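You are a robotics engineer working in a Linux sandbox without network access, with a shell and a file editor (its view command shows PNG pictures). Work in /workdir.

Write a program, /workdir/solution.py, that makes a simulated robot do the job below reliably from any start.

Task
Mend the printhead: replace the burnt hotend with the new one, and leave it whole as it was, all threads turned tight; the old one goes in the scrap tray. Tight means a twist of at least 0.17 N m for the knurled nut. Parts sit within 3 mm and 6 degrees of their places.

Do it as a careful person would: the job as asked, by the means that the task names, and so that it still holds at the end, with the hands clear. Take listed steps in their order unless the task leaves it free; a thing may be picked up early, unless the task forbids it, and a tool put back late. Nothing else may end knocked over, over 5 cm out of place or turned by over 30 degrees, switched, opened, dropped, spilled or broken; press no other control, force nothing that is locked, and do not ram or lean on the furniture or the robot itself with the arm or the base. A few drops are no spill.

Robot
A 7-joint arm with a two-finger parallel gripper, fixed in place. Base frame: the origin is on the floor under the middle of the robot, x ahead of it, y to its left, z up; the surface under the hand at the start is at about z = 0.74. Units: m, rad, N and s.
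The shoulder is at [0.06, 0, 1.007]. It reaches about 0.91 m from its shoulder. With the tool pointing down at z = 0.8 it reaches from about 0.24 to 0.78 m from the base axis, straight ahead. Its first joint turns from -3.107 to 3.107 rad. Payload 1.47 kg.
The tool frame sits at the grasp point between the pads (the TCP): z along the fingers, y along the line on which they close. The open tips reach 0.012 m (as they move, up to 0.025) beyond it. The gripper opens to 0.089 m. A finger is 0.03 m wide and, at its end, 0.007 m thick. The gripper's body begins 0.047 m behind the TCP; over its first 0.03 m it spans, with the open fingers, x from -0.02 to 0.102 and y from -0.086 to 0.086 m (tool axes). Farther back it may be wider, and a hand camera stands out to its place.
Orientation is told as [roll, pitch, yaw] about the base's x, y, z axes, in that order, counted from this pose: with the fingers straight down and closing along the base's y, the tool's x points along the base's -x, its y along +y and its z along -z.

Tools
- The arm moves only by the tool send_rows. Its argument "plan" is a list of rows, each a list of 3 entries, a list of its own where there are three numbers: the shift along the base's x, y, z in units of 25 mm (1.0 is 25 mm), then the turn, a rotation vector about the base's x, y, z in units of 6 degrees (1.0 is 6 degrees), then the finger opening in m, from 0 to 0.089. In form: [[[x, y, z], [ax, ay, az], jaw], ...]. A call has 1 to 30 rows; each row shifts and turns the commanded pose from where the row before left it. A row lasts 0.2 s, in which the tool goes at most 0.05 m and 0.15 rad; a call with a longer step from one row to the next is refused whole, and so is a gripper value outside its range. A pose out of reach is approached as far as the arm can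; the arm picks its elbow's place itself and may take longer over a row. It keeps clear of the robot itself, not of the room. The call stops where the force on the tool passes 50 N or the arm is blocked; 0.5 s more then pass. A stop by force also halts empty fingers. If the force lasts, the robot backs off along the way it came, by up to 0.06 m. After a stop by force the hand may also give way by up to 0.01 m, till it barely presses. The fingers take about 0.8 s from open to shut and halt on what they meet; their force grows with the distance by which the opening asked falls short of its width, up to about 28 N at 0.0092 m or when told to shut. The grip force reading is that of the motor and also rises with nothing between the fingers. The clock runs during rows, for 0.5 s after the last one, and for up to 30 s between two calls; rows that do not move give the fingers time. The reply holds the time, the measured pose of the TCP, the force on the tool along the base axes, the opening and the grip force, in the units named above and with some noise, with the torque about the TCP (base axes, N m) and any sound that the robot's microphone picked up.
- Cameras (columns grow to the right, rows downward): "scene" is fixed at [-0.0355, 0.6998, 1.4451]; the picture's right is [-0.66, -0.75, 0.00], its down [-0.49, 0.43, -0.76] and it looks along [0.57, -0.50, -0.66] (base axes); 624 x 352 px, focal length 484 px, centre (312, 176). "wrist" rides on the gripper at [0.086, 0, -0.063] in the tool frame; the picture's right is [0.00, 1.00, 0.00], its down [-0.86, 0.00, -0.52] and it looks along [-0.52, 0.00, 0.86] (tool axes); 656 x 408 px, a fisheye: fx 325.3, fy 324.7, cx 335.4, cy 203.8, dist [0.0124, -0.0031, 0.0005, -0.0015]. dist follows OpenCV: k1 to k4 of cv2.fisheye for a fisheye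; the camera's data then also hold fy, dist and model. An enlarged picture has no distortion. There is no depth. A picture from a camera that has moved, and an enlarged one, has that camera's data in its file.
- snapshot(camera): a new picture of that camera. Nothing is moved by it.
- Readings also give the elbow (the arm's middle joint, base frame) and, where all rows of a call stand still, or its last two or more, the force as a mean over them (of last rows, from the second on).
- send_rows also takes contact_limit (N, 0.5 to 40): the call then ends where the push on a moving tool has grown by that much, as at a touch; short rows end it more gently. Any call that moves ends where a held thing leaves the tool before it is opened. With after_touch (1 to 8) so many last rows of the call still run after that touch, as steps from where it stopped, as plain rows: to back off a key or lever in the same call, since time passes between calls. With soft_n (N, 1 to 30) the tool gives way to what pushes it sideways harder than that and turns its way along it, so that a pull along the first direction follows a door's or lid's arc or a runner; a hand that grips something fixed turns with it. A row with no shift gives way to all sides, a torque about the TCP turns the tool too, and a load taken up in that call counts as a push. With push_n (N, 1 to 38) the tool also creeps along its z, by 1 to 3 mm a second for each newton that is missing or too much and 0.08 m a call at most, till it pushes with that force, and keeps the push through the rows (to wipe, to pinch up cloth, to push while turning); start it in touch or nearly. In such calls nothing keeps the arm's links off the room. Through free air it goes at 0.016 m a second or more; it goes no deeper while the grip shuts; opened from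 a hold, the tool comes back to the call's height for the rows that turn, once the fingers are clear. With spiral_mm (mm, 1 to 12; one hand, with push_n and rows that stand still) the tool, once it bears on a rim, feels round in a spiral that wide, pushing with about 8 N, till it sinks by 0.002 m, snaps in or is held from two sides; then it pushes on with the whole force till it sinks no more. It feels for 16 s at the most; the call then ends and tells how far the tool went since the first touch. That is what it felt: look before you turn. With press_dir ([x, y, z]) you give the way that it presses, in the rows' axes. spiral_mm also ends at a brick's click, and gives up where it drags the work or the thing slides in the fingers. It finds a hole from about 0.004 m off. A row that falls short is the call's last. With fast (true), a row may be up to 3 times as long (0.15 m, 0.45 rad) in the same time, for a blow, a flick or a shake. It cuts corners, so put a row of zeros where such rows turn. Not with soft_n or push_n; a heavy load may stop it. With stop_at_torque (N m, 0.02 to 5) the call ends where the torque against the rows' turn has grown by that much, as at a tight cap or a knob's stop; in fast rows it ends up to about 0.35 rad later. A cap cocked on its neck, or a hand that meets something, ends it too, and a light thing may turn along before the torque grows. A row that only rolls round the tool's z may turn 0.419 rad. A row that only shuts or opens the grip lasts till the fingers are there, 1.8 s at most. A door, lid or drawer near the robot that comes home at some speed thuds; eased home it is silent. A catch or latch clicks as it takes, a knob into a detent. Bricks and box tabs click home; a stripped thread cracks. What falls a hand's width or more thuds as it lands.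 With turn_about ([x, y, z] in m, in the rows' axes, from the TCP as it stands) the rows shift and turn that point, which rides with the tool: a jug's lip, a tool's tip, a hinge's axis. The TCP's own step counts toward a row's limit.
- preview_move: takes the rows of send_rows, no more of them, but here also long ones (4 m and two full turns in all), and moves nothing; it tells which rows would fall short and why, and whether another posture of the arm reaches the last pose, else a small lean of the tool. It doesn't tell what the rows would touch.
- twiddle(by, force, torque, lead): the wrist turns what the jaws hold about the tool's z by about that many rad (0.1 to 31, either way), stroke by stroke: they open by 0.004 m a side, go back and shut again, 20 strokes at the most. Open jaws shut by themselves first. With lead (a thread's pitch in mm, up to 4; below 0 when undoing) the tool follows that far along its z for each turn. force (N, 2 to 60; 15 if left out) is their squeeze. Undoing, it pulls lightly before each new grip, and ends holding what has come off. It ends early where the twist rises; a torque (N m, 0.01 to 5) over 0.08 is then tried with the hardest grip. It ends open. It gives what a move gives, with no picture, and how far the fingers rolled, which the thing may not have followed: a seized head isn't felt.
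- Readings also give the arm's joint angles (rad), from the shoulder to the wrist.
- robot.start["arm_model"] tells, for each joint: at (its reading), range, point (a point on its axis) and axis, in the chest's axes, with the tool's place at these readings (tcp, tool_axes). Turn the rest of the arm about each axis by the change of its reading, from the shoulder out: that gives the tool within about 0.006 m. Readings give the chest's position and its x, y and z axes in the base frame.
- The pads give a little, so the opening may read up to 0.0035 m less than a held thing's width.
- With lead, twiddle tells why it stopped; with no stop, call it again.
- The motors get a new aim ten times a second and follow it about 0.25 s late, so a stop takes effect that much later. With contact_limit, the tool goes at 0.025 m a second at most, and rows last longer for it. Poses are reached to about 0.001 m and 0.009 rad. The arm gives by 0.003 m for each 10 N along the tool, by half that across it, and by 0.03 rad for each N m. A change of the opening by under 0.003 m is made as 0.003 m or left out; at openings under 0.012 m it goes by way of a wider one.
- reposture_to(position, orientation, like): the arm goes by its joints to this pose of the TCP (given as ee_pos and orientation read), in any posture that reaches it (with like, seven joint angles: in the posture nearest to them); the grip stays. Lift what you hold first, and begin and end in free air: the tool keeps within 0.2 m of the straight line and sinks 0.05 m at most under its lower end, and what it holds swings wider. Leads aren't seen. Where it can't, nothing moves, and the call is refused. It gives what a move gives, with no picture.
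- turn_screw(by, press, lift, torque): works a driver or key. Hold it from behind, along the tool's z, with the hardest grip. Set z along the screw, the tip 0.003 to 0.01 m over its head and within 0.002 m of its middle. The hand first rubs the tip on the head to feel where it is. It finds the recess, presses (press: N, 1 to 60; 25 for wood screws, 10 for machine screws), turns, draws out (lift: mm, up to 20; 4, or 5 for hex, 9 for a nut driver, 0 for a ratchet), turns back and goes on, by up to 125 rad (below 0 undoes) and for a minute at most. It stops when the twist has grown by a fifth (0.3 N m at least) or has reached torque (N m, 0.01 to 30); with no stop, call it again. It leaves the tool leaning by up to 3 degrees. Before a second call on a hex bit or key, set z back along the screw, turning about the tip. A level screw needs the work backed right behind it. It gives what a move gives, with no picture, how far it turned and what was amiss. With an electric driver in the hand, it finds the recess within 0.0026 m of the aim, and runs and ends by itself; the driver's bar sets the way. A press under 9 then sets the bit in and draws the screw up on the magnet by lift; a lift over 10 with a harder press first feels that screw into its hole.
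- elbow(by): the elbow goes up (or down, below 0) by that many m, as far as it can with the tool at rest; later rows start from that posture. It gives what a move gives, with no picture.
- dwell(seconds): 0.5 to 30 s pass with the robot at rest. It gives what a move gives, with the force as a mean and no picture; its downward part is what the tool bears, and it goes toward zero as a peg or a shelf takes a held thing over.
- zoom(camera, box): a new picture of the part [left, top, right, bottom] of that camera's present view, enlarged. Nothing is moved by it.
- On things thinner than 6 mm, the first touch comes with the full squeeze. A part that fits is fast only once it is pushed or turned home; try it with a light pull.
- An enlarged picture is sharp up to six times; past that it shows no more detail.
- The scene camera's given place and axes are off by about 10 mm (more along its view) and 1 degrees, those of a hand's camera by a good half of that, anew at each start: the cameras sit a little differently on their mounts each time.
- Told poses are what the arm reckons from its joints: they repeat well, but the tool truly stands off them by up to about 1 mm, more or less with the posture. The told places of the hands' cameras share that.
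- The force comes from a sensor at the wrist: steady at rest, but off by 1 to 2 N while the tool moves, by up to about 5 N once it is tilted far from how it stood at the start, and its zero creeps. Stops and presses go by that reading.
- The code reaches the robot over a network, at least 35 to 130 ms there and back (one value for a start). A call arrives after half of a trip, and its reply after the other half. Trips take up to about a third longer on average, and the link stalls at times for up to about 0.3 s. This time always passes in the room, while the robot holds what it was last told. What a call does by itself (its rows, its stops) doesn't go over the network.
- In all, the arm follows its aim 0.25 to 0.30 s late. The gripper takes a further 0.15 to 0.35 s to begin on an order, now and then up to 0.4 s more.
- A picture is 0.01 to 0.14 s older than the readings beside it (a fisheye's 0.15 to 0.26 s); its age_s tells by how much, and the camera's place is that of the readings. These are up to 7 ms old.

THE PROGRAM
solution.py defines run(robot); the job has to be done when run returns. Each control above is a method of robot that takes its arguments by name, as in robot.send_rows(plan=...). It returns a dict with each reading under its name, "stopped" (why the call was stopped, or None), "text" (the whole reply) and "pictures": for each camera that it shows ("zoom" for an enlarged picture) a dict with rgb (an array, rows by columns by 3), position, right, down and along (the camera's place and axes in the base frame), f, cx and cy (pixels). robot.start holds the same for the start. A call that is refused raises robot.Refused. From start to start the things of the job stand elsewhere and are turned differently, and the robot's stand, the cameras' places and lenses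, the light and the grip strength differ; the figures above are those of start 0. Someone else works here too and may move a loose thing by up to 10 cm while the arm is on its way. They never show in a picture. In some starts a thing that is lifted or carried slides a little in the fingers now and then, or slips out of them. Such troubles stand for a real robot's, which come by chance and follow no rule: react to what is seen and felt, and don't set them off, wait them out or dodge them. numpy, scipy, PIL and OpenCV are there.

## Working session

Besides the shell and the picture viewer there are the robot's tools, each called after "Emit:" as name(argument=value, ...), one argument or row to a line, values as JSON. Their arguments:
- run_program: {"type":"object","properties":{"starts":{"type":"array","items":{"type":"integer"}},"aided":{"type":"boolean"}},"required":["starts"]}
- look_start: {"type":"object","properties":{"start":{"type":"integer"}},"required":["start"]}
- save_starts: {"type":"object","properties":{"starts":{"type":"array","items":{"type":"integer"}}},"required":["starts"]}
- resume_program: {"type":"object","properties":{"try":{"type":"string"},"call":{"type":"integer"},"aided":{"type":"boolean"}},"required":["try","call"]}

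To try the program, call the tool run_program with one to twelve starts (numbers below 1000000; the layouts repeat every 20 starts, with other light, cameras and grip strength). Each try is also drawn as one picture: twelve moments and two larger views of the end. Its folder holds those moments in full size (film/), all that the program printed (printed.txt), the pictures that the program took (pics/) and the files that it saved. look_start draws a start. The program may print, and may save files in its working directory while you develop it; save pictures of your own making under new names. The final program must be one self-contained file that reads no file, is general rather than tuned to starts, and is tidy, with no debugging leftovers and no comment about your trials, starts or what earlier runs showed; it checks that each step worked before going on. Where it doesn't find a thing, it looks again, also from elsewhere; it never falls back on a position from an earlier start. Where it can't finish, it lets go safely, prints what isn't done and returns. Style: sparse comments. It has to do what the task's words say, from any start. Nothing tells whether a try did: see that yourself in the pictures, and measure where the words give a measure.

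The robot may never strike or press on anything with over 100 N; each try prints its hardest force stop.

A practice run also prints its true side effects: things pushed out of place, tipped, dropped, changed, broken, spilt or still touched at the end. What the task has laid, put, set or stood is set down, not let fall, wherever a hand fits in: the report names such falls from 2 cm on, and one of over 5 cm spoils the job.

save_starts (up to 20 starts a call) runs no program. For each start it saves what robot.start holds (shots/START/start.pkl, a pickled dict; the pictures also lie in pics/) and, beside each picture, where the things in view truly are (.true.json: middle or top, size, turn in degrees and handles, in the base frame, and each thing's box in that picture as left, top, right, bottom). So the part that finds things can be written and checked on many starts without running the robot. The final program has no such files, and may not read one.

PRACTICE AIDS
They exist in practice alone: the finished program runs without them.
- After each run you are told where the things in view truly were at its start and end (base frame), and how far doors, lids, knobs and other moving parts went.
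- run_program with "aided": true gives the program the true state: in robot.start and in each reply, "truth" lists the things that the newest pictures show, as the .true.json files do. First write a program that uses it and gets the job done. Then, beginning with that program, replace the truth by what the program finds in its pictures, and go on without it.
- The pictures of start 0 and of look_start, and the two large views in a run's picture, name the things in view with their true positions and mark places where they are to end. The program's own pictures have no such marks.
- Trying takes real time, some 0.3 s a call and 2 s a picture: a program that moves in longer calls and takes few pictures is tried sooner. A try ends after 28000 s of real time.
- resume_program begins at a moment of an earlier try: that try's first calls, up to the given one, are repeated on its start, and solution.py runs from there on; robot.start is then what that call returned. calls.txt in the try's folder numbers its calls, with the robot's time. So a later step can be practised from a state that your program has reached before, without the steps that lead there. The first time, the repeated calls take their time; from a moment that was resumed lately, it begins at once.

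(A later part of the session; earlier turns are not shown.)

```bash
cd /workdir && sed -n 1,620p solution.py
```

```text
"""Replaces the printhead's burnt hotend. Things are found by fitting edge models to the pictures."""
from collections import deque
from contextlib import suppress
from functools import cached_property, lru_cache
from itertools import product

import cv2
import numpy as np
from scipy import ndimage
from scipy.spatial import ConvexHull
from scipy.spatial.distance import cdist
from scipy.spatial.transform import Rotation

PI = np.pi
MM = 0.001
DEG = PI / 180
TABLE = 0.74
X, Y, Z = np.eye(3)


class Unfinished(Exception):
    """The job cannot go on."""


class Setback(Exception):
    """A step failed and may be tried again."""


class Blocked(Setback):
    """The arm did not get where it was sent."""


# Geometry

def rot(x=0.0, y=0.0, z=0.0):
    return Rotation.from_rotvec((x, y, z)).as_matrix()


def rotvec(matrix):
    return Rotation.from_matrix(matrix).as_rotvec()


def righting(direction):
    """The shortest turn that points a direction straight up."""
    axis = np.cross(direction, Z)
    size = np.linalg.norm(axis)
    return rot(*(axis / size if size > 1e-6 else Y) * np.arctan2(size, direction[2]))


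def wrap(angle):
    return (angle + PI) % (2 * PI) - PI


def azimuth(p):
    return np.arctan2(p[1], p[0])


def grid(reach, step):
    a = np.arange(-round(reach / step), round(reach / step) + 1) * step
    return np.array([(x, y, 0) for x in a for y in a])


class Pose:
    def __init__(self, p=(0, 0, 0), R=np.eye(3)):
        self.p, self.R = np.array(p, float), np.array(R, float)

    def __call__(self, pts):
        return np.asarray(pts, float) @ self.R.T + self.p

    def __mul__(self, other):
        return Pose(self(other.p), self.R @ other.R)

    @property
    def inv(self):
        return Pose(-self.R.T @ self.p, self.R.T)

    @property
    def yaw(self):
        return np.arctan2(self.R[1, 0] - self.R[0, 1], self.R[0, 0] + self.R[1, 1])

    @property
    def tilt(self):
        return np.arccos(np.clip(self.R[2, 2], -1, 1))

    def shifted(self, d):
        return Pose(self.p + d, self.R)

    def raised(self, dz):
        return self.shifted((0, 0, dz))

    def turned(self, angle):
        return Pose(self.p, rot(z=angle) @ self.R)

    def moved(self, d):
        """Shifted by d[:3] and turned about its own origin by d[3:], both in base axes."""
        return Pose(self.p + d[:3], rot(*d[3:]) @ self.R)

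    def to(self, other):
        """The move that leads to the other pose."""
        return np.r_[other.p - self.p, rotvec(other.R @ self.R.T)]


def at(x=0.0, y=0.0, z=0.0, yaw=0.0):
    return Pose((x, y, z), rot(z=yaw))


def outline(lx, ly, cut=0.0, x=0.0, y=0.0):
    a, b = lx / 2, ly / 2
    pts = [(a, b - cut), (a - cut, b), (cut - a, b), (-a, b - cut),
           (-a, cut - b), (cut - a, -b), (a - cut, -b), (a, cut - b)]
    return np.array(pts if cut else pts[::2]) + (x, y)


def circle(r, x=0.0, y=0.0, n=24):
    a = np.arange(n) * 2 * PI / n
    return np.c_[x + r * np.cos(a), y + r * np.sin(a)]


def level(poly, z):
    return np.c_[poly, np.full(len(poly), z)]


class Shape:
    """Convex solids, their edges and some coloured spots; built in mm, kept in m."""

    def __init__(self):
        self.hulls, self.faces, self.rounds, self.spots = [], [], [], {}
        self.points, self.tangents = np.zeros((0, 3)), np.zeros((0, 3))

    @cached_property
    def corners(self):
        return np.concatenate(self.hulls)

    @property
    def colour(self):
        return next(iter(self.spots))

    @cached_property
    def outside(self):
        """A thin sample of the edge points."""
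        return self.points[::max(1, len(self.points) // 120)]

    @cached_property
    def middle(self):
        return (self.corners.min(0) + self.corners.max(0)) / 2

    @cached_property
    def radius(self):
        return np.linalg.norm(self.corners - self.middle, axis=1).max()

    def line(self, pts, closed=False):
        pts = np.array(pts, float) * MM
        for a, b in zip(pts, np.roll(pts, -1, 0) if closed else pts[1:]):
            length = np.linalg.norm(b - a)
            n = max(1, int(length / (1.5 * MM)))
            self.points = np.r_[self.points, a + np.outer((np.arange(n) + 0.5) / n, b - a)]
            self.tangents = np.r_[self.tangents, np.tile((b - a) / length, (n, 1))]

    def ring(self, poly, z, axes=np.eye(3)):
        self.line(level(poly, z) @ axes.T, closed=True)

    def hull(self, pts):
        self.hulls.append(pts)
        self.faces.append(np.unique(ConvexHull(pts).equations.round(7), axis=0))

    def solid(self, poly, z0, z1, axes=np.eye(3)):
        self.hull(np.r_[level(poly, z0), level(poly, z1)] @ axes.T * MM)

    def prism(self, poly, z0, z1, axes=np.eye(3)):
        self.solid(poly, z0, z1, axes)
        self.ring(poly, z0, axes)
        self.ring(poly, z1, axes)
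        for x, y in poly:
            self.line(np.array([(x, y, z0), (x, y, z1)]) @ axes.T)

    def cylinder(self, r, z0, z1, x=0.0, y=0.0, axes=np.eye(3), rims=True):
        self.solid(circle(r, x, y, 16), z0, z1, axes)
        for z in (z0, z1) if rims else ():
            self.ring(circle(r, x, y, max(12, int(3 * r))), z, axes)
        self.rounds.append((axes @ (x, y, z0) * MM, axes @ (x, y, z1) * MM, r * MM))

    def spot(self, colour, pts):
        self.spots[colour] = np.array(pts, float) * MM

    def add(self, other, pose):
        for pts in other.hulls:
            self.hull(pose(pts))
        self.rounds += [(pose(a), pose(b), r) for a, b, r in other.rounds]
        self.points = np.r_[self.points, pose(other.points)]
        self.tangents = np.r_[self.tangents, other.tangents @ pose.R.T]

    def edges(self, eye):
        """Edge points and tangents, with the contours that the round solids show to the eye."""
        points, tangents = [self.points], [self.tangents]
        for a, b, r in self.rounds:
            length = np.linalg.norm(b - a)
            axis = (b - a) / length
            to_eye = eye - a - axis * (axis @ (eye - a))
            d = max(np.linalg.norm(to_eye), 1.01 * r)
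            n = max(1, int(length / (1.5 * MM)))
            for side in (-1, 1):
                off = r * (to_eye * r / d + side * np.cross(axis, to_eye) * np.sqrt(1 - (r / d) ** 2)) / d
                points.append(a + off + np.outer((np.arange(n) + 0.5) / n, b - a))
                tangents.append(np.tile(axis, (n, 1)))
        return np.concatenate(points), np.concatenate(tangents)


def hidden(points, eye, bodies):
    """Which points the (shape, pose) bodies hide from the eye."""
    out = np.zeros(len(points), bool)
    for shape, pose in bodies:
        p, e = pose.inv(points), pose.inv(eye)
        for planes in shape.faces:
            start = p @ planes[:, :3].T + planes[:, 3] + 0.25 * MM
            slope = e @ planes[:, :3].T + planes[:, 3] + 0.25 * MM - start
            t = -start / np.where(np.abs(slope) < 1e-12, 1e-12, slope)
            enter = np.where(slope < 0, t, 0).max(1, initial=0)
            leave = np.where(slope >= 0, t, 1).min(1, initial=1)
            out |= enter < leave
    return out


# Models. The fixture's x runs along its studs and its y away from the nozzle.

ALONG_Y = np.array([[1, 0, 0], [0, 0, 1], [0, -1, 0.0]])
STUD_X, STUD_TOP = 33, 77
STUD_LENGTH = 60 * MM
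FIN_PITCH = 4.08


def tip_reach(opening):
    return np.interp(opening, (0, 0.025, 0.046, 0.06, 0.089), (0.0242, 0.025, 0.0234, 0.0211, 0.0124))


@lru_cache(maxsize=None)
def finger_shape(opening):
    s, gap, tip = Shape(), opening / 2 / MM, tip_reach(opening) / MM
    for side in (-1, 1):
        for thick, top, end in ((7.5, 45, 0), (14, 50, 8), (26, 70, 33)):
            s.solid(outline(31, thick, 0, 0, side * (gap + thick / 2)), tip - top, tip - end)
    return s


def fixture_shape():
    s = Shape()
    s.prism(outline(128, 104, 6, 0, -4), 0, 6)
    s.prism(outline(90, 76, 5, 0, -4), 6, 16.2)
    for side in (-1, 1):
        s.cylinder(2.9, 16, STUD_TOP, STUD_X * side, rims=False)
        s.solid(outline(6.4, 4, 0, 9.5 * side, 16.5), 16, 30)
        for y in (-47.5, 39.5):
            s.solid(circle(4, 55.5 * side, y, 8), 6, 9)
    return s


def bridge_shape(height, span, arch, deck):
    """A bar, solid from arch to deck, on two feet with a hole for each stud."""
    s = Shape()
    s.solid(outline(84, 46, 4), arch, deck)
    s.ring(outline(84, 46, 4), height)
    for side in (-1, 1):
        foot = np.array([(span, 23), (38, 23), (42, 19), (42, -19), (38, -23), (span, -23)]) * (side, 1)
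        s.solid(foot, 0, height)
        s.ring(foot, 0)
        for x, y in foot:
            s.line([(x, y, 0), (x, y, arch if abs(x) == span else height)])
        for z in (0, height):
            s.ring(circle(3.5, STUD_X * side, n=14), z)
    s.ring(outline(2 * span, 46), arch)
    return s


def clamp_shape():
    s = bridge_shape(32, 20.7, 22.5, 28)
    for side in (-1, 1):
        s.solid(outline(42, 2.5, 0, 0, 21.75 * side), 22.5, 32)
    for poly, z in ((outline(41, 41), 32), (outline(41, 41), 28), (circle(17, n=32), 28), (circle(17, n=32), 22.5)):
        s.ring(poly, z)
    s.spot("purple", level(np.r_[outline(74, 32), outline(50, 36)], 32))
    return s


def cover_shape():
    s = bridge_shape(16, 21, 11.3, 16)
    for (x, half), z in product(((0, 17), (7, 15), (-7, 15), (14, 9), (-14, 9)), (11.3, 16)):
        s.ring(outline(3.4, 2 * half, 0, x), z)
    s.spot("pale", level(np.r_[outline(74, 34), outline(40, 36)], 16))
    s.spot("mat", level(np.r_[outline(50, 76), outline(114, 24)], 0))
    return s


def fan_shape():
    s = Shape()
    s.prism(outline(39.7, 39.7, 2.8), 0, 15)
    s.ring(circle(18.6, n=32), 15)
    s.spot("dark", level(circle(13, n=8), 13))
    s.spot("pale", level(circle(3, n=4), 13))
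    s.spot("mat", level(circle(40, n=8), 0))
    return s


def nut_shape():
    s = Shape()
    s.cylinder(12.4, 3.3, 13.6)
    s.cylinder(7, 0, 3.3)
    for z in (0, 14):
        s.ring(circle(3.4, n=14), z)
    s.spot("brass", level(circle(8, n=8), 12))
    s.spot("other", level(circle(8, n=8), 14))
    s.spot("mat", level(circle(26, n=8), 0))
    return s


def hotend_shape(block, body):
    s = Shape()
    s.cylinder(3.9, -26, -22.1, axes=ALONG_Y, rims=False)
    s.solid(circle(1, n=4), -30.5, -26, ALONG_Y)
    s.prism(outline(17.7, 16.2), -22.1, -10.1, ALONG_Y)
    s.solid(circle(5.5, n=12), -5.2, 20.8, ALONG_Y)
    for y in -5.2 + FIN_PITCH * np.arange(7):
        s.cylinder(11, y, y + 1.55, axes=ALONG_Y)
    s.cylinder(6, 20.8, 27.1, axes=ALONG_Y, rims=False)
    s.cylinder(8, 27.1, 30.7, axes=ALONG_Y)
    s.spot(block, level(outline(8, 5, 0, 0, -16), 6))
    s.spot(body, [(x, y, 6) for x in (-2, 2) for y in (0, 8, 16, 24, 28)])
    s.spot("mat", level(np.r_[outline(48, 36), [(0, 46), (0, -46)]], -11))
    return s


def tray_shape():
    s = Shape()
    s.ring(outline(119, 99, 5), 25.5)
    s.ring(outline(114, 94, 4), 25.5)
    s.solid(outline(114, 94, 4), 0, 4)
    for side in (-1, 1):
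        s.solid(outline(2.5, 99, 0, 58.25 * side), 0, 25.5)
        s.solid(outline(119, 2.5, 0, 0, 48.25 * side), 0, 25.5)
    s.spot("red", level(outline(106, 86, 20), 26))
    s.spot("not red", level(outline(150, 130, 34), 13))
    return s


def printhead_shape(parts):
    s = fixture_shape()
    for part in parts:
        s.add(part.shape, part.seat)
    s.spot("vivid", level(np.r_[outline(62, 46), outline(84, 20)], 30).tolist()
           + [(x, y, 78) for x in (-STUD_X, STUD_X) for y in (-7, 7)])
    s.spot("other", level(np.r_[outline(80, 66, 0, 0, -4), outline(40, 20)], 16))
    s.spot("mat", [(-90, 0, 0), (90, 0, 0), (-85, -70, 0), (85, -70, 0), (-30, -85, 0), (30, -85, 0)])
    return s


# Pictures

BINS = 12
UNMOVED = np.zeros((1, 3))
LYING = (3 * MM, 3 * MM, 0.2 * MM, 0.003, 0.003, 0.08)
ANYHOW = (4 * MM, 4 * MM, 4 * MM, 0.15, 0.15, 0.15)
MAT_CHROMA = np.array([-0.19, 0.25])


def rise(x, edge, width):
    return np.clip((x - edge) / width + 0.5, 0, 1)


def told_pose(pic):
    return Pose(pic["position"], np.array([pic["right"], pic["down"], pic["along"]]).T)


class Mount:
    """The hand camera: its pose in the tool's axes and its colour cast."""

    def __init__(self, pic, tool):
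        self.told = tool.inv * told_pose(pic)
        self.pose, self.cast = self.told, None


class View:
    """One picture. A hand picture is placed by the tool's pose and the camera's mount on it."""

    def __init__(self, pic, mount=None, tcp=None, opening=0.0):
        self.pic, self.mount, self.blind = pic, mount, []
        self.rgb = np.ascontiguousarray(pic["rgb"]).astype(np.uint8)
        self.h, self.w = self.rgb.shape[:2]
        if mount:
            self.tool = Pose(tcp, rot(*rotvec(told_pose(pic).R @ mount.told.R.T)))
            self.blind = [(finger_shape(round(opening, 3)), self.tool)]

    @property
    def camera(self):
        return self.tool * self.mount.pose if self.mount else told_pose(self.pic)

    @cached_property
    def halved(self):
        rgb = cv2.resize(self.rgb, None, fx=0.5, fy=0.5, interpolation=cv2.INTER_AREA)
        view = View({**self.pic, "rgb": rgb, **{k: self.pic[k] / 2 for k in ("f", "fy", "cx", "cy") if k in self.pic}})
        view.mount, view.tool, view.blind = self.mount, self.tool, self.blind
        return view

    @cached_property
    def tone(self):
        return cv2.GaussianBlur(np.log(self.rgb.astype(np.float32) + 30), (0, 0), 0.9)

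    @cached_property
    def oriented(self):
        """Edge strength for each of BINS directions, spread over a few pixels."""
        smooth = cv2.GaussianBlur(np.log(cv2.medianBlur(self.rgb, 3).astype(np.float32) + 30), (0, 0), 0.9)
        gx, gy = (cv2.Sobel(smooth, cv2.CV_32F, *d) / 8 for d in ((1, 0), (0, 1)))
        xx, xy, yy = (gx * gx).sum(2), (gx * gy).sum(2), (gy * gy).sum(2)
        maps = []
        for a in np.arange(BINS) * PI / BINS:
            across = (xx * np.cos(a) ** 2 + xy * np.sin(2 * a) + yy * np.sin(a) ** 2).clip(0)
            g = (np.sqrt(across) - 1.5 * np.sqrt((xx + yy - across).clip(0))).clip(0).astype(np.float32)
            g = cv2.GaussianBlur(cv2.dilate(g / (g + 0.06), np.ones((3, 3))), (0, 0), 1.2)
            maps.append(np.round(g * 255).astype(np.uint8))
        return np.array(maps)

    @cached_property
    def chroma(self):
        """Log red and log blue over green, and the log of green."""
        c = np.log(cv2.GaussianBlur(cv2.medianBlur(self.rgb, 3), (0, 0), 0.8).astype(np.float32) + 10)
        return c[..., 0] - c[..., 1], c[..., 2] - c[..., 1], c[..., 1]

    @cached_property
    def mat_colour(self):
        """The mat is the bluest large area."""
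        a, b, light = self.chroma
        blue = np.where((a + b < 0.4) & (light > 3.5), b - a, -9)
        mat = blue > np.percentile(blue, 97) - 0.12
        return np.array([np.median(c[mat]) for c in (a, b, light)])

    @cached_property
    def colours(self):
        cast = self.mount.cast if self.mount else None
        if cast is None:
            cast = self.mat_colour[:2] - MAT_CHROMA
        a, b, light = self.chroma[0] - float(cast[0]), self.chroma[1] - float(cast[1]), self.chroma[2]
        blue, red = rise(b - a, 0.72, 0.2), rise(a, 0.5, 0.2) * rise(b, -0.45, 0.2) * rise(-b, -0.3, 0.2)
        mat = rise(b - a, 0.25, 0.1) * (1 - blue) * rise(-np.abs(a + b - 0.06), -0.2, 0.1)
        dim = np.median(light[mat > 0.5]) if (mat > 0.5).mean() > 0.02 else 4.7
        purple, brass = rise(np.minimum(a, b), 0.16, 0.16), rise(np.minimum(a + 0.3, -b), 0.3, 0.25)
        return {"mat": mat, "other": 1 - mat, "blue": blue, "red": red, "not red": 1 - red,
                "purple": purple, "brass": brass, "vivid": np.maximum(purple, brass),
                "pale": rise(-np.hypot(a, b), -0.2, 0.1) * rise(light, dim - 0.3, 0.4),
                "dark": rise(-light, 0.5 - dim, 0.5) * (1 - blue)}

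    def project(self, pts, camera=None):
        c = (camera or self.camera).inv(pts)
        pic, z = self.pic, np.maximum(c[..., 2], 1e-6)
        x, y = c[..., 0] / z, c[..., 1] / z
        if pic.get("model") == "fisheye":
            r = np.maximum(np.sqrt(x * x + y * y), 1e-9)
            t = np.arctan(r)
            k = t * np.polyval([*pic["dist"][::-1], 1], t * t) / r
            x, y = x * k, y * k
        return np.stack([pic["cx"] + pic["f"] * x, pic["cy"] + pic.get("fy", pic["f"]) * y], -1) - 0.5

    def inside(self, px, margin=2):
        x, y = px[..., 0], px[..., 1]
        return (x >= margin) & (y >= margin) & (x < self.w - 1 - margin) & (y < self.h - 1 - margin)

    def sample(self, image, px, *layer):
        x, y = (np.round(px[..., k].clip(0, n - 1)).astype(int) for k, n in enumerate((self.w, self.h)))
        return image[(*layer, y, x)] * self.inside(px)

    def scale(self, point):
        """Pixels per metre at that point."""
        return self.pic["f"] / np.linalg.norm(point - self.camera.p)

    def silhouette(self, bodies):
        mask = np.zeros((self.h, self.w), np.uint8)
        for shape, pose in [*bodies, *self.blind]:
            for pts in shape.hulls:
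                px = self.project(pose(pts)).clip(-3000, 3000)
                cv2.fillConvexPoly(mask, cv2.convexHull(px.round().astype(np.int32)), 1)
        return cv2.dilate(mask, np.ones((7, 7))) > 0

    def visible_edges(self, shape, pose, others=()):
        """Points (in the shape's axes), their pixels and the edges' normals in the picture."""
        eye = self.camera.p
        local, tangents = shape.edges(pose.inv(eye))
        pts = pose(local)
        px = self.project(pts)
        along = self.project(pts + tangents @ pose.R.T * 0.1 * MM) - px
        length = np.linalg.norm(along, axis=1)
        ok = self.inside(px, 4) & (length > 0.03 * MM * self.scale(pose.p))
        ok[ok] = ~hidden(pts[ok], eye, [(shape, pose), *others, *self.blind])
        return local[ok], px[ok], along[ok][:, ::-1] * (1, -1) / length[ok, None]

    def nearest_edges(self, px, normals, reach):
        """Offsets along the normals to the likeliest edges, and how clear those are."""
        steps = np.arange(-np.ceil(reach) - 1, np.ceil(reach) + 1.1, 0.5)
        line = px[:, None] + steps[None, :, None] * normals[:, None]
        side = normals[:, None, ::-1] * (1, -1)
        profile = sum(cv2.remap(self.tone, (line + k * side).astype(np.float32), None, cv2.INTER_LINEAR,
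                                borderMode=cv2.BORDER_REPLICATE) for k in (-1.5, 0, 1.5)) / 3
        g = np.linalg.norm(profile[:, 2:] - profile[:, :-2], axis=2)
        left, mid, right, steps = g[:, :-2], g[:, 1:-1], g[:, 2:], steps[2:-2]
        clear = np.where((mid >= left) & (mid > right) & (mid > 0.012), mid / (mid + 0.04), 0)
        best = (clear * np.exp(-(steps / reach) ** 2)).argmax(1)
        i = np.arange(len(px)), best
        bend = np.minimum(left[i] - 2 * mid[i] + right[i], -1e-9)
        return steps[best] + 0.25 * ((left[i] - right[i]) / bend).clip(-1, 1), clear[i]

    def match(self, shape, pose, others, reach):
        local, px, normals = self.visible_edges(shape, pose, others)
        if len(local) < 20:
            return None
        return (local, normals, *self.nearest_edges(px, normals, reach))

    def hits(self, shape, pose, others=()):
        """Which of the expected edge points the picture shows."""
        m = self.match(shape, pose, others, 4.0)
        near = max(1.3, 0.35 * MM * self.scale(pose.p))
        return (np.abs(m[2]) < near) & (m[3] > 0.25) if m else np.zeros(1, bool)

    def support(self, shape, pose, others=()):
        return self.hits(shape, pose, others).mean()

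    def edge_score(self, shape, pose, shifts, others=()):
        """How well the edges fit under each of the shifts."""
        local, _, normals = self.visible_edges(shape, pose, others)
        if len(local) < 20:
            return np.zeros(len(shifts))
        thin = slice(None, None, max(1, len(local) // 200))
        bins = np.round(np.arctan2(normals[thin, 1], normals[thin, 0]) / PI * BINS).astype(int) % BINS
        return self.sample(self.oriented, self.project(pose(local[thin]) + shifts[:, None]), bins).mean(1) / 255

    def share(self, shape, pose, colour, shifts=UNMOVED):
        return self.sample(self.colours[colour], self.project(pose(shape.spots[colour]) + shifts[:, None])).mean(1)

    def colour_score(self, shape, pose, shifts=UNMOVED):
        """How well the colours fit under each of the shifts; the first colour counts most."""
        score, floor = 1.0, 0.1
        for colour in shape.spots:
            score, floor = score * (floor + (1 - floor) * self.share(shape, pose, colour, shifts)), 0.3
        return score


# Fitting

def jacobian(pixels, normals, count):
    base = pixels(np.zeros(count))
    return np.stack([((pixels(d) - base) * normals).sum(1) / 1e-5 for d in np.eye(count) * 1e-5], 1)


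def solve(rows, reach, prior, drift):
    """A robust step for the parameters, which a prior of that spread draws back from their drift."""
    J, offsets, clear = (np.concatenate(c) for c in zip(*rows))
    step = np.zeros(len(prior))
    for k in range(5):
        miss = (offsets - J @ step) / (reach * (1.5 if k == 0 else 0.6))
        w = 0.2 * clear / (1 + miss ** 2) ** 2 / max(1.0, reach / 2) ** 2
        step = np.linalg.solve(J.T @ (J * w[:, None]) + np.diag(prior ** -2.0),
                               J.T @ (w * offsets) - drift / prior ** 2)
    return step


def refine(views, shape, pose, spread, others=(), axes=np.eye(3)):
    """Fits the pose to the edges; spread is the prior for three shifts and three turns in those axes."""
    basis, drift = np.kron(np.eye(2), axes), np.zeros(6)
    for k in range(7):
        reach, rows = max(2.0, 1.2 * MM * views[0].scale(pose.p) * 0.7 ** k), []
        for view in views:
            m = view.match(shape, pose, others, reach)
            if m:
                rows.append((jacobian(lambda d: view.project(pose.moved(basis @ d)(m[0])), m[1], 6), m[2], m[3]))
        if not rows:
            break
        step = solve(rows, reach, np.array(spread), drift)
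        pose, drift = pose.moved(basis @ step), drift + step
    return pose


def slide(views, shape, pose, others):
    """Fits the pose without changing its height or tilt."""
    return pose.moved(pose.to(refine(views, shape, pose, LYING, others)) * (1, 1, 0, 0, 0, 1))


def best_shift(view, shape, poses, shifts, others=()):
    """The best of the poses under the best of the shifts, and its edge score."""
    scores = np.array([view.edge_score(shape, pose, shifts, others) for pose in poses])
    i, j = np.unravel_index(scores.argmax(), scores.shape)
    return poses[i].shifted(shifts[j]), scores[i, j]


def hunt(view, shape, places, yaws):
    """The likeliest upright poses at those places as (score, pose), the best first."""
    pts, near = shape.spots[shape.colour], cv2.dilate(view.colours[shape.colour], np.ones((9, 9)))
    reach = np.linalg.norm(pts[:, :2], axis=1).min()
    probes = level(circle(reach, n=6), pts[:, 2].mean())
    places = places[view.sample(near, view.project(places[:, None] + probes)).max(1) > 0.4]
    if not len(places):
        return []
    scores = np.array([view.colour_score(shape, at(yaw=yaw), places) for yaw in yaws])
    gap = yaws[1] - yaws[0] if len(yaws) > 1 else 0.0
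    found = []
    for _ in range(10):
        i, j = np.unravel_index(scores.argmax(), scores.shape)
        if scores[i, j] < 0.12:
            break
        poses = [at(*places[j], yaws[i] + turn) for turn in np.unique(np.linspace(-gap, gap, 7))]
        pose, edges = best_shift(view, shape, poses, grid(9 * MM, 1.5 * MM))
        found.append((view.colour_score(shape, pose)[0] * edges, pose))
        scores[np.ix_(np.abs(wrap(yaws - yaws[i])) <= 1.5 * gap,
                      np.linalg.norm(places - places[j], axis=1) < 14 * MM)] = 0
    return sorted(found, key=lambda f: -f[0])


def identify(views, thing, place, clearance, ups, others, seats):
    """The support and the pose of the thing about that place, with any of those axes roughly upward.

    clearance tells how far points are above what lies under them.
    """
    shape, coarse = thing.shape, [view.halved for view in views]

    def best(turns, centre, shifts):
        found = []
        for R in turns:
```

```bash
cd /workdir && sed -n 620,1070p solution.py
```

```text
        for R in turns:
            pose = Pose(centre - R @ shape.middle, R)
            offsets = shifts - np.outer(clearance(pose(shape.outside) + shifts[:, None]).min(1), Z)
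            colours = np.max([view.colour_score(shape, pose, offsets) for view in coarse], 0)
            scores = sum(view.edge_score(shape, pose, offsets) for view in coarse) * colours ** 0.25
            found.append((scores.max(), pose.shifted(offsets[scores.argmax()])))
        return [pose for _, pose in sorted(found, key=lambda f: -f[0])[:2]]

    def best_fit(poses, fit):
        for pose in poses:
            pose = refine(views, shape, pose, ANYHOW, others)
            for pose, bonus in ((pose, 0), (slide(views, shape, thing.levelled(pose), others), 0.07)):
                if np.mean(clearance(pose(shape.outside)) < -5 * MM) < 0.12:
                    hits = np.concatenate([view.hits(shape, pose, others) for view in views])
                    fit = max(fit, ((hits + bonus - 0.5).sum(), hits.mean(), pose), key=lambda f: f[0])
        return fit

    def showing(shape, pose):
        return max(view.share(shape, pose, shape.colour)[0] for view in coarse)

    tips = [np.zeros(3)] + [(*xy, 0) for angle, n in ((9, 6), (18, 12), (27, 12)) for xy in circle(angle * DEG, n=n)]
    starts = list(seats)
    for up in ups:
        yaws = np.arange(0, 2 * PI / (len(thing.symmetries) if abs(up[2]) == 1 else 1), 10 * DEG)
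        turns = [rot(z=yaw) @ righting(up) for yaw in yaws]
        for pose in best(turns, place, grid(30 * MM, 2.5 * MM)):
            turns = [rot(*tip) @ rot(z=yaw * DEG) @ pose.R for tip in tips for yaw in (-5, 0, 5)]
            starts += best(turns, pose(shape.middle), grid(9 * MM, 1.5 * MM))
    fit = best_fit([refine(coarse, shape, pose, ANYHOW, others) for pose in starts], (0, 0, None))
    _, support, pose = best_fit([fit[2] * alias for alias in thing.aliases if fit[2]], fit)
    if pose and showing(shape, pose) < 0.2:
        support *= 0 if thing.double and showing(thing.double, pose) > 0.5 else 0.8
    return support, pose


def calibrate(views, shape, pose):
    """Fits the camera's mount and the pose of a fixed shape that all the views show."""
    mount, drift = views[0].mount, np.zeros(12)
    prior = np.array([0.02, 0.02, 0.0002, 0.0005, 0.0005, 0.1, 0.01, 0.01, 0.01, 0.02, 0.02, 0.02])
    for k in range(12):
        reach, rows = max(2.0, 2.5 * MM * views[0].scale(pose.p) * 0.75 ** k), []
        for view in views:
            m = view.match(shape, pose, (), reach)
            if m:
                def pixels(d):
                    return view.project(pose.moved(d[:6])(m[0]), view.tool * mount.pose.moved(d[6:]))
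                rows.append((jacobian(pixels, m[1], 12), m[2], m[3]))
        if not rows:
            break
        step = solve(rows, reach, prior, drift)
        pose, mount.pose, drift = pose.moved(step[:6]), mount.pose.moved(step[6:]), drift + step
    return pose


def fit_mount(views, shape, rough):
    """Calibrates the views' mount, starting from the likeliest heights; gives the support and the shape's pose."""
    mount, starts, fits = views[0].mount, [], []
    poses = [rough.turned(a * DEG) for a in (-3, 0, 3)]
    # Each view places the shape off by the mount's error, which turns with the tool.
    A = np.concatenate([np.c_[np.eye(2), -view.tool.R[:2, :2]] for view in views])
    for dz in np.arange(-21, 22, 3) * MM:
        mount.pose = mount.told.shifted((0, 0, dz))
        seen, scores = zip(*(best_shift(view, shape, poses, grid(30 * MM, 1.5 * MM)) for view in views))
        x = np.linalg.lstsq(A, np.concatenate([pose.p[:2] for pose in seen]), rcond=None)[0]
        yaw = rough.yaw + np.median([wrap(pose.yaw - rough.yaw) for pose in seen])
        starts.append((sum(scores), at(*x[:2], TABLE, yaw), mount.told.shifted((*x[2:], dz))))
    for _, pose, mount.pose in sorted(starts, key=lambda s: -s[0])[:3]:
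        for turn in (0, PI, PI):
            pose = calibrate(views, shape, pose.turned(turn))
            fits.append((np.mean([view.support(shape, pose) for view in views]), pose, mount.pose))
    support, pose, mount.pose = max(fits, key=lambda fit: fit[0])
    return support, at(*pose.p[:2], TABLE, pose.yaw)


# Things

DOWN = np.diag([-1.0, 1.0, -1.0])


def hand(x, y, z, yaw=0.0, lean=0.0):
    """A pose of the tool; a lean lifts its camera."""
    return Pose((x, y, z), rot(z=yaw) @ DOWN @ rot(y=lean))


class Grip:
    """The tool's pose in a thing's axes. Its use is to "seat" the thing, to "turn" it over or just to "move" it.

    The thing is taken with its axis `up` upward and laid down with `then` upward.
    """

    def __init__(self, use, cost, pose, width, up, then, rolls):
        self.use, self.cost, self.pose, self.width, self.up, self.then = use, cost, pose, width, up, then
        self.opening, self.rolls = width + 11 * MM, rolls
        # With its camera this low, a picture tells neither the thing's distance nor its tilt.
        self.edge_on = pose.R[:, 0] @ up < -0.3

    def squared(self, pose):
        """A thing that rolls about its y is gripped from above however it has rolled."""
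        return pose * Pose(R=rot(y=np.arctan2(pose.R[2, 0], pose.R[2, 2]))) if self.rolls else pose

    def suits(self, pose):
        return self.squared(pose).R[2] @ self.up > np.cos(40 * DEG)

    def tool(self, pose, above=0.0):
        return self.squared(pose) * self.pose.shifted(above * self.up)

    def tips(self, pose):
        return self.tool(pose)([(0, side * self.opening / 2, tip_reach(self.opening)) for side in (-1, 1)])


class Thing:
    """Looks the same every 1/turns of a turn; seat is its place on the fixture, entry the way down to it."""

    def __init__(self, name, shape, turns, seat=None, entry=0.0, rolls=False):
        self.name, self.shape, self.seat, self.entry, self.rolls = name, shape, seat, entry, rolls
        self.symmetries = [at(yaw=2 * PI * k / turns) for k in range(turns)]
        self.yaws = np.arange(0, 2 * PI / turns, 15 * DEG)
        self.ups, self.grips = [Z], []
        # The height at which it may get caught on the fixture, and the axes that may then be up.
        self.perch = None
        # Poses for which it is easily mistaken, and a shape from which only its colour tells it.
        self.aliases, self.double = [Pose(shape.middle, rot(x=PI)) * Pose(-shape.middle)], None
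        self.pose = self.last = None
        self.searched = deque(maxlen=18)

    def lose(self, pose):
        """Its pose is no longer known; that one was the last."""
        self.pose, self.last = None, pose

    def twins(self, pose):
        return [pose * symmetry for symmetry in self.symmetries]

    def resting(self, up=Z):
        """Its pose on a floor through the origin, that axis upward."""
        return Pose((0, 0, -(self.shape.corners @ up).min()), righting(up))

    def levelled(self, pose):
        """The nearest pose in which it lies flat on the table."""
        up = max((s.R @ up for up in self.ups for s in self.symmetries), key=lambda up: pose.R[2] @ up)
        R = righting(pose.R @ up) @ pose.R
        x, y, _ = pose(self.shape.middle) - R @ self.shape.middle
        return Pose((x, y, TABLE + self.resting(up).p[2]), R)

    def add_grip(self, use, cost, point, width, up=Z, side=-X, lean=0, turn=0, depth=4, along=0):
        """The tips go that deep past the point and the camera stands on that side; in mm and degrees."""
        reach, then = tip_reach(width * MM), np.cos(turn * DEG) * up + np.sin(turn * DEG) * side
        axes = np.c_[side, np.cross(side, up), -up] @ rot(y=lean * DEG)
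        pose = Pose((point + along * side) * MM, axes) * at(z=depth * MM - reach)
        for axis, way in ((up, up), (then, side * (turn > 0))):
            clearance = (pose([(-0.0155, 0, reach), (0.0155, 0, reach)]) @ axis).min() + self.resting(axis).p[2]
            pose = pose.shifted(way * max(0, 2 * MM - clearance))
        x, _, z = pose.inv(np.array(point) * MM)
        bites = use != "move" or abs(x) < 13.5 * MM and z < reach + 1.5 * MM
        if bites and pose.inv(self.shape.corners)[:, 2].min() > -0.04:
            self.grips += [Grip(use, cost + abs(s.yaw), s * pose, width * MM, s.R @ up, s.R @ then, self.rolls)
                           for s in self.symmetries]

    def add_spare_grips(self, point, size, falls=(), lean=30, turn=90):
        """For a thing that has fallen; falls pairs each axis that may then be up with the one to turn up next."""
        def add(use, cost, point, up, side, *posture):
            across = np.abs(np.cross(up, side))
            if across @ size < 70:
                point = point * (1 - across) + self.shape.middle / MM * across
                self.add_grip(use, cost + across @ size / 10, point, across @ size, up, side, *posture)

        for up, then in falls:
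            self.ups.append(up)
            add("turn", 0, point, up, then, -lean, turn)
        sides, tips = (X, -X, Y, -Y, Z, -Z), (0, 15, -15, 30, -30)
        for up, side, along, depth, tip in product(self.ups, sides, (0, -7, 7), (4, 0), tips):
            if up @ side == 0:
                add("move", 60 + abs(along) + abs(tip) + 8 * (4 - depth), point, up, side, tip, 0, depth, along)


def make_things():
    cradle = at(0, -7.7 * MM, 29 * MM)
    nuts = [Thing(name, nut_shape(), 24, at(side * STUD_X * MM, 0, 66 * MM), 4.5 * MM)
            for name, side in (("right nut", 1), ("left nut", -1))]
    cover = Thing("fan cover", cover_shape(), 2, at(z=50 * MM), 27 * MM)
    fan = Thing("fan", fan_shape(), 4, at(z=46 * MM), 4 * MM)
    clamp = Thing("clamp", clamp_shape(), 2, at(z=18 * MM), 59 * MM)
    burnt = Thing("burnt hotend", hotend_shape("dark", "other"), 1, cradle, rolls=True)
    new = Thing("new hotend", hotend_shape("blue", "other"), 1, cradle, 12 * MM, rolls=True)
    burnt.double, new.double = new.shape, burnt.shape
    for thing, height, width in [(nut, 8, 25) for nut in nuts] + [(cover, 8.6, 46), (fan, 11.2, 40), (clamp, 27.6, 46)]:
        for lean in (0, 15):
            thing.add_grip("seat", lean, (0, 0, height + lean / 10), width, lean=lean)
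    for hotend, costs in ((burnt, (24, 12, 0)), (new, (0, 1, 2))):
        hotend.aliases = [at(y=(k * FIN_PITCH + 15.6 * flip) * MM, yaw=PI * flip)
                          for k in range(-2, 3) for flip in (0, 1)]
        # By the heater block, which squares it between the fingers.
        for lean, cost in zip((0, 10, 20), costs):
            hotend.add_grip("seat", cost, (0, -24, 0), 18, side=Y, lean=lean)
        for lean in (0, -10):
            hotend.add_grip("move", 45 - lean / 10, (0, -24, 0), 18, side=-Y, lean=lean)
        hotend.add_spare_grips(np.array((0, 8, 0)), (22, 61, 22))
    flat, tall = [(-Z, X), (X, Z)], [(-Z, X), (X, Z), (Y, X)]
    for nut in nuts:
        nut.add_spare_grips(np.array((0, 0, 8.5)), (25, 25, 14), flat, 20, 75)
    cover.add_spare_grips(np.array((30, 8, 8)), (84, 46, 16), tall)
    fan.add_spare_grips(np.array((8, 0, 7.5)), (40, 40, 15), flat)
    clamp.add_spare_grips(np.array((30, 8, 16)), (84, 46, 32), tall)
    # The bars may land on the tips of the studs, the fan on a corner in the clamp's hole.
    corner, edge = (X + Y) / np.sqrt(2), (X - Y) / np.sqrt(2)
    corners = [rot(*edge * tip * DEG) @ corner for tip in (15, -15, 30, -30)]
    cover.perch, clamp.perch, fan.perch = (68 * MM, cover.ups), (68 * MM, clamp.ups), (36 * MM, corners)
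    for up, side, along, depth in product(corners, (edge, -edge), (0, -7, 7), (10, 7, 4)):
        cost = 100 + abs(along) - 3 * depth + 30 * abs(up[2])
        fan.add_grip("move", cost, np.array((16.5, 16.5, 7.5)), 17, up, side, 0, 0, depth, along)
    return nuts, cover, fan, clamp, burnt, new, Thing("scrap tray", tray_shape(), 2)


# The bench

CELL = 2 * MM
LEAFLET_SLOPE, LEAFLET_TOP, CLUTTER_TOP = 2.8, 0.275, 0.012


def patch(x0, x1, y0, y1, z, step):
    xs, ys = (np.linspace(a, b, int((b - a) / step) + 2) for a, b in ((x0, x1), (y0, y1)))
    return np.array([(x, y, z) for x in xs for y in ys])


@lru_cache(maxsize=None)
def finger_points(opening):
    """The undersides of the fingers, in the tool's axes."""
    boxes = [(pts.min(0), pts.max(0)) for pts in finger_shape(opening).hulls]
    return np.concatenate([patch(a[0], b[0], a[1], b[1], b[2], 3.5 * MM) for a, b in boxes])


@lru_cache(maxsize=None)
def body_points(opening):
    """The undersides of the gripper's body and its camera, in the tool's axes."""
    half = opening / 2 + 0.042
    return np.r_[patch(-0.02, 0.02, -half, half, -0.047, 5 * MM), patch(0.02, 0.102, -0.025, 0.025, -0.047, 5 * MM),
                 patch(-0.04, 0.07, -0.05, 0.05, -0.077, 10 * MM), patch(-0.06, -0.04, -0.02, 0.02, -0.095, 10 * MM),
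                 level(circle(0.06), -0.16)]


def hand_points(tool, opening):
    """The gripper's body and the wrist, whose housing bulges toward the robot, in base axes."""
    back = -at(yaw=azimuth(tool.p))(X)
    wrist = [tool(level(circle(r), z)) + (r - 0.05) * back for r, z in ((0.07, -0.2), (0.085, -0.247))]
    return np.concatenate([tool(body_points(opening)), *wrist])


def box_points(shape):
    """Points on the faces of the box round a shape."""
    low, high = shape.corners.min(0), shape.corners.max(0)
    pts = np.array(list(product(*(np.linspace(a, b, int((b - a) / (5 * MM)) + 2) for a, b in zip(low, high)))))
    return pts[((pts == low) | (pts == high)).any(1)]


def grow(cells, by):
    return cv2.dilate(cells, cv2.getStructuringElement(cv2.MORPH_ELLIPSE, (2 * round(by / CELL) + 1,) * 2))


class Bench:
    """Where the mat is bare and how high everything else stands, on cells in the fixture's axes."""

    def __init__(self, frame, views, bodies):
        self.frame = frame * at(-0.46, -0.3)
        v, u = np.mgrid[0:0.64:CELL, 0:0.92:CELL]
        self.cells = self.frame(np.stack([u, v, 0 * u], -1))
        mat = sum(view.sample(view.colours["mat"], view.project(self.cells)) > 0.5 for view in views) > 0
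        known = grow(self.relief(bodies), 6 * MM) > 0
        labels, _ = ndimage.label(ndimage.binary_opening(mat, iterations=2) | known)
        region = np.isin(labels, labels[known])
        self.bare = mat & region
        self.clutter = ndimage.binary_fill_holes(region) & ~region
        hull = cv2.convexHull(np.argwhere(region.T).astype(np.int32))
        self.off_mat = ndimage.distance_transform_edt(cv2.fillConvexPoly(np.ones(u.shape, np.uint8), hull, 0)) * CELL
        # Whatever lies behind the mat is taken for the leaflet, which leans back.
        seen = ndimage.binary_erosion(region.any(0), iterations=20)
        foot = np.interp(u[0], u[0, seen], (v * region).max(0)[seen])
        self.leaflet = ((v - ndimage.grey_closing(foot, 45)) * LEAFLET_SLOPE).clip(0, LEAFLET_TOP)

    def index(self, pts):
        return np.round(self.frame.inv(pts)[..., :2] / CELL).astype(np.int32)

    def read(self, cells, pts):
        ij = self.index(pts)
        return cells[ij[..., 1].clip(0, cells.shape[0] - 1), ij[..., 0].clip(0, cells.shape[1] - 1)]

    def relief(self, bodies, shorter=1.0):
        """The heights of the bodies' solids, or of those that are shorter than that."""
        tops = np.zeros(self.cells.shape[:2], np.float32)
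        hulls = [pose(pts) for shape, pose in bodies for pts in shape.hulls if np.ptp(pts[:, 2]) < shorter]
        for pts in sorted(hulls, key=lambda pts: pts[:, 2].max()):
            cv2.fillConvexPoly(tops, cv2.convexHull(self.index(pts)), float(pts[:, 2].max() - TABLE))
        return tops

    def heights(self, bodies, give=0.0):
        """The leaflet is taken to stand back by give."""
        clutter = ndimage.binary_opening(self.clutter, np.ones((6, 6)))
        tops = np.maximum(self.relief(bodies), np.maximum(self.leaflet - give * LEAFLET_SLOPE, clutter * CLUTTER_TOP))
        return tops.astype(np.float32) + TABLE

    def headroom(self, heights, pts):
        return (pts[:, 2] - self.read(heights, pts)).min()

    def room(self, bodies):
        """Each cell's distance from anything that is not bare mat."""
        return ndimage.distance_transform_edt(self.bare & (self.relief(bodies) == 0)) * CELL

    def seen(self, view, bodies):
        """The cells on which the picture shows mat, and those on which it shows neither mat nor a known body."""
        px = view.project(self.cells)
        shown = view.inside(px, 6) & ~view.sample(view.silhouette(bodies), px)
        mat = view.sample(view.colours["mat"], px) > 0.5
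        return shown & mat, ndimage.binary_opening(shown & ~mat, iterations=2)

    def update(self, view, bodies):
        mat, other = self.seen(view, bodies)
        taken, freed = other & self.bare, mat & (self.clutter | ndimage.binary_fill_holes(self.bare))
        self.bare = self.bare & ~taken | freed
        self.clutter = (self.clutter | taken) & ~freed & (grow(self.relief(bodies), 4 * MM) == 0)


# The arm

WRIST_RANGE = 2.75
ARM_LENGTH, HAND_LENGTH, WRIST_OFFSET = 0.649, 0.247, 0.076


def heading(tool):
    return Pose(R=tool.R @ DOWN).yaw


def wrist_angle(tool):
    """About where the last joint stands when the elbow is up."""
    return wrap(azimuth(tool.p) - heading(tool) - PI)


def leans_far(tool):
    return tool.R[2, 2] > -0.8


def leg(start, goal, step):
    """Poses from the start to the goal, turning the way that the last joint allows."""
    turn = wrap(heading(goal) - heading(start))
    wrist = wrist_angle(start) + wrap(azimuth(goal.p) - azimuth(start.p)) - turn
    if abs(wrist) > PI and abs(turn) > 0.2:
        turn += 2 * PI * np.sign(wrist)
    shift, lean = goal.p - start.p, rotvec(rot(z=-turn) @ goal.R @ start.R.T)
    n = int(max(np.linalg.norm(shift) / step, (abs(turn) + np.linalg.norm(lean)) / 0.14)) + 1
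    return [Pose(start.p + shift * k, rot(z=turn * k) @ rot(*lean * k) @ start.R) for k in np.arange(1, n + 1) / n]


class Arm:
    """Keeps the commanded pose (aim) and the last readings."""

    def __init__(self, robot):
        self.robot, self.now = robot, robot.start
        self.aim, self.jaw = self.pose, min(0.089, self.width)
        self.mount = Mount(robot.start["pictures"]["wrist"], self.pose)
        self.lens = View(robot.start["pictures"]["wrist"])
        self.shoulder = np.array(robot.start["chest position"]) + robot.start["arm_model"]["point"][1]

    @property
    def pose(self):
        return Pose(self.now["ee_pos"], Rotation.from_euler("xyz", self.now["orientation"]).as_matrix() @ DOWN)

    @property
    def width(self):
        return self.now["gripper_width"]

    @property
    def stopped(self):
        return self.now["stopped"] or ""

    @property
    def askew(self):
        """How far the elbow has drifted to the side, which takes room from the wrist."""
        return abs(self.now["joint angles"][2])

    def reaches(self, tool):
        d = self.shoulder - tool((0, 0, -HAND_LENGTH))
        along = d @ tool.R[:, 2]
        stretch = np.hypot(np.sqrt(d @ d - along ** 2) - WRIST_OFFSET, along)
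        # The hand can lean far only across the arm.
        least, most = (0.9, 2.3) if leans_far(tool) else (0, WRIST_RANGE)
        return (0.16 < stretch < ARM_LENGTH - 0.012 and np.hypot(*tool.p[:2]) > 0.28
                and least <= abs(wrist_angle(tool)) < most)

    def call(self, name, **args):
        """Runs one of the robot's own motions."""
        self.now = getattr(self.robot, name)(**args)
        self.aim = self.pose

    def line(self, goal, step):
        """Poses from the aim to the goal. The hand takes on and gives up a steep lean on the spot."""
        stops = [self.aim, goal]
        if np.linalg.norm(self.aim.to(goal)[3:]) > 0.5:
            stops[1:1] = [hand(*tool.p, heading(tool)) for tool in stops if leans_far(tool)]
        return [tool for a, b in zip(stops, stops[1:]) for tool in leg(a, b, step)]

    def follow(self, poses, hold=0, **limits):
        """True if the tool went all the way."""
        poses = poses + poses[-1:] * hold
        for k in range(0, len(poses), 30):
            part = poses[k:k + 30]
            steps = [a.to(b) for a, b in zip([self.aim] + part, part)]
            plan = [[(d[:3] / 0.025).tolist(), (d[3:] / (6 * DEG)).tolist(), float(self.jaw)] for d in steps]
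            self.now = self.robot.send_rows(plan=plan, **limits)
            if self.stopped or "out of reach" in self.now["text"]:
                self.aim = self.pose
                return False
            self.aim = part[-1]
        return True

    def move(self, goal, step=0.02, hold=0, **limits):
        return self.follow(self.line(goal, step), hold, **limits)

    def lift(self, dz, step=0.01, **limits):
        return self.move(self.aim.raised(dz), step, **limits)

    def roll(self, angle, step=0.4, **limits):
        n = int(abs(angle) / step) + 1
        return self.follow([self.aim * at(yaw=angle * k / n) for k in range(1, n + 1)], **limits)

    def set_jaw(self, opening):
        if opening != self.jaw:
            self.jaw = opening
            self.follow([self.aim])

    def settle(self, goal, within=0.25 * MM):
        """Shifts the aim until the measured pose is level with the goal."""
        for gain in (0.8, 0.6, 0.6, 0.5, 0.5):
            miss = self.pose.to(goal)
            if np.hypot(*miss[:2]) < within and abs(miss[2]) < MM and np.linalg.norm(miss[3:]) < within / 0.03:
                break
            self.move(self.aim.moved(miss * gain))

    def view(self, reply):
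        return View(next(iter(reply["pictures"].values())), self.mount, self.now["ee_pos"], self.width)

    def snapshot(self):
        return self.view(self.robot.snapshot(camera="wrist"))

    def zoom(self, point, radius):
        camera, lens = self.pose * self.mount.pose, self.lens
        half = np.clip(lens.pic["f"] * radius / np.linalg.norm(point - camera.p), 40, lens.h / 2 - 1)
        x, y = lens.project(point, camera).clip(half, (lens.w - half, lens.h - half))
        box = [int(v) for v in (x - half, y - half, x + half, y + half)]
        return self.view(self.robot.zoom(camera="wrist", box=box))


# The job

ON_STUD = (0.2 * MM, 0.2 * MM, 3 * MM, 0.003, 0.003, 0.001)
```

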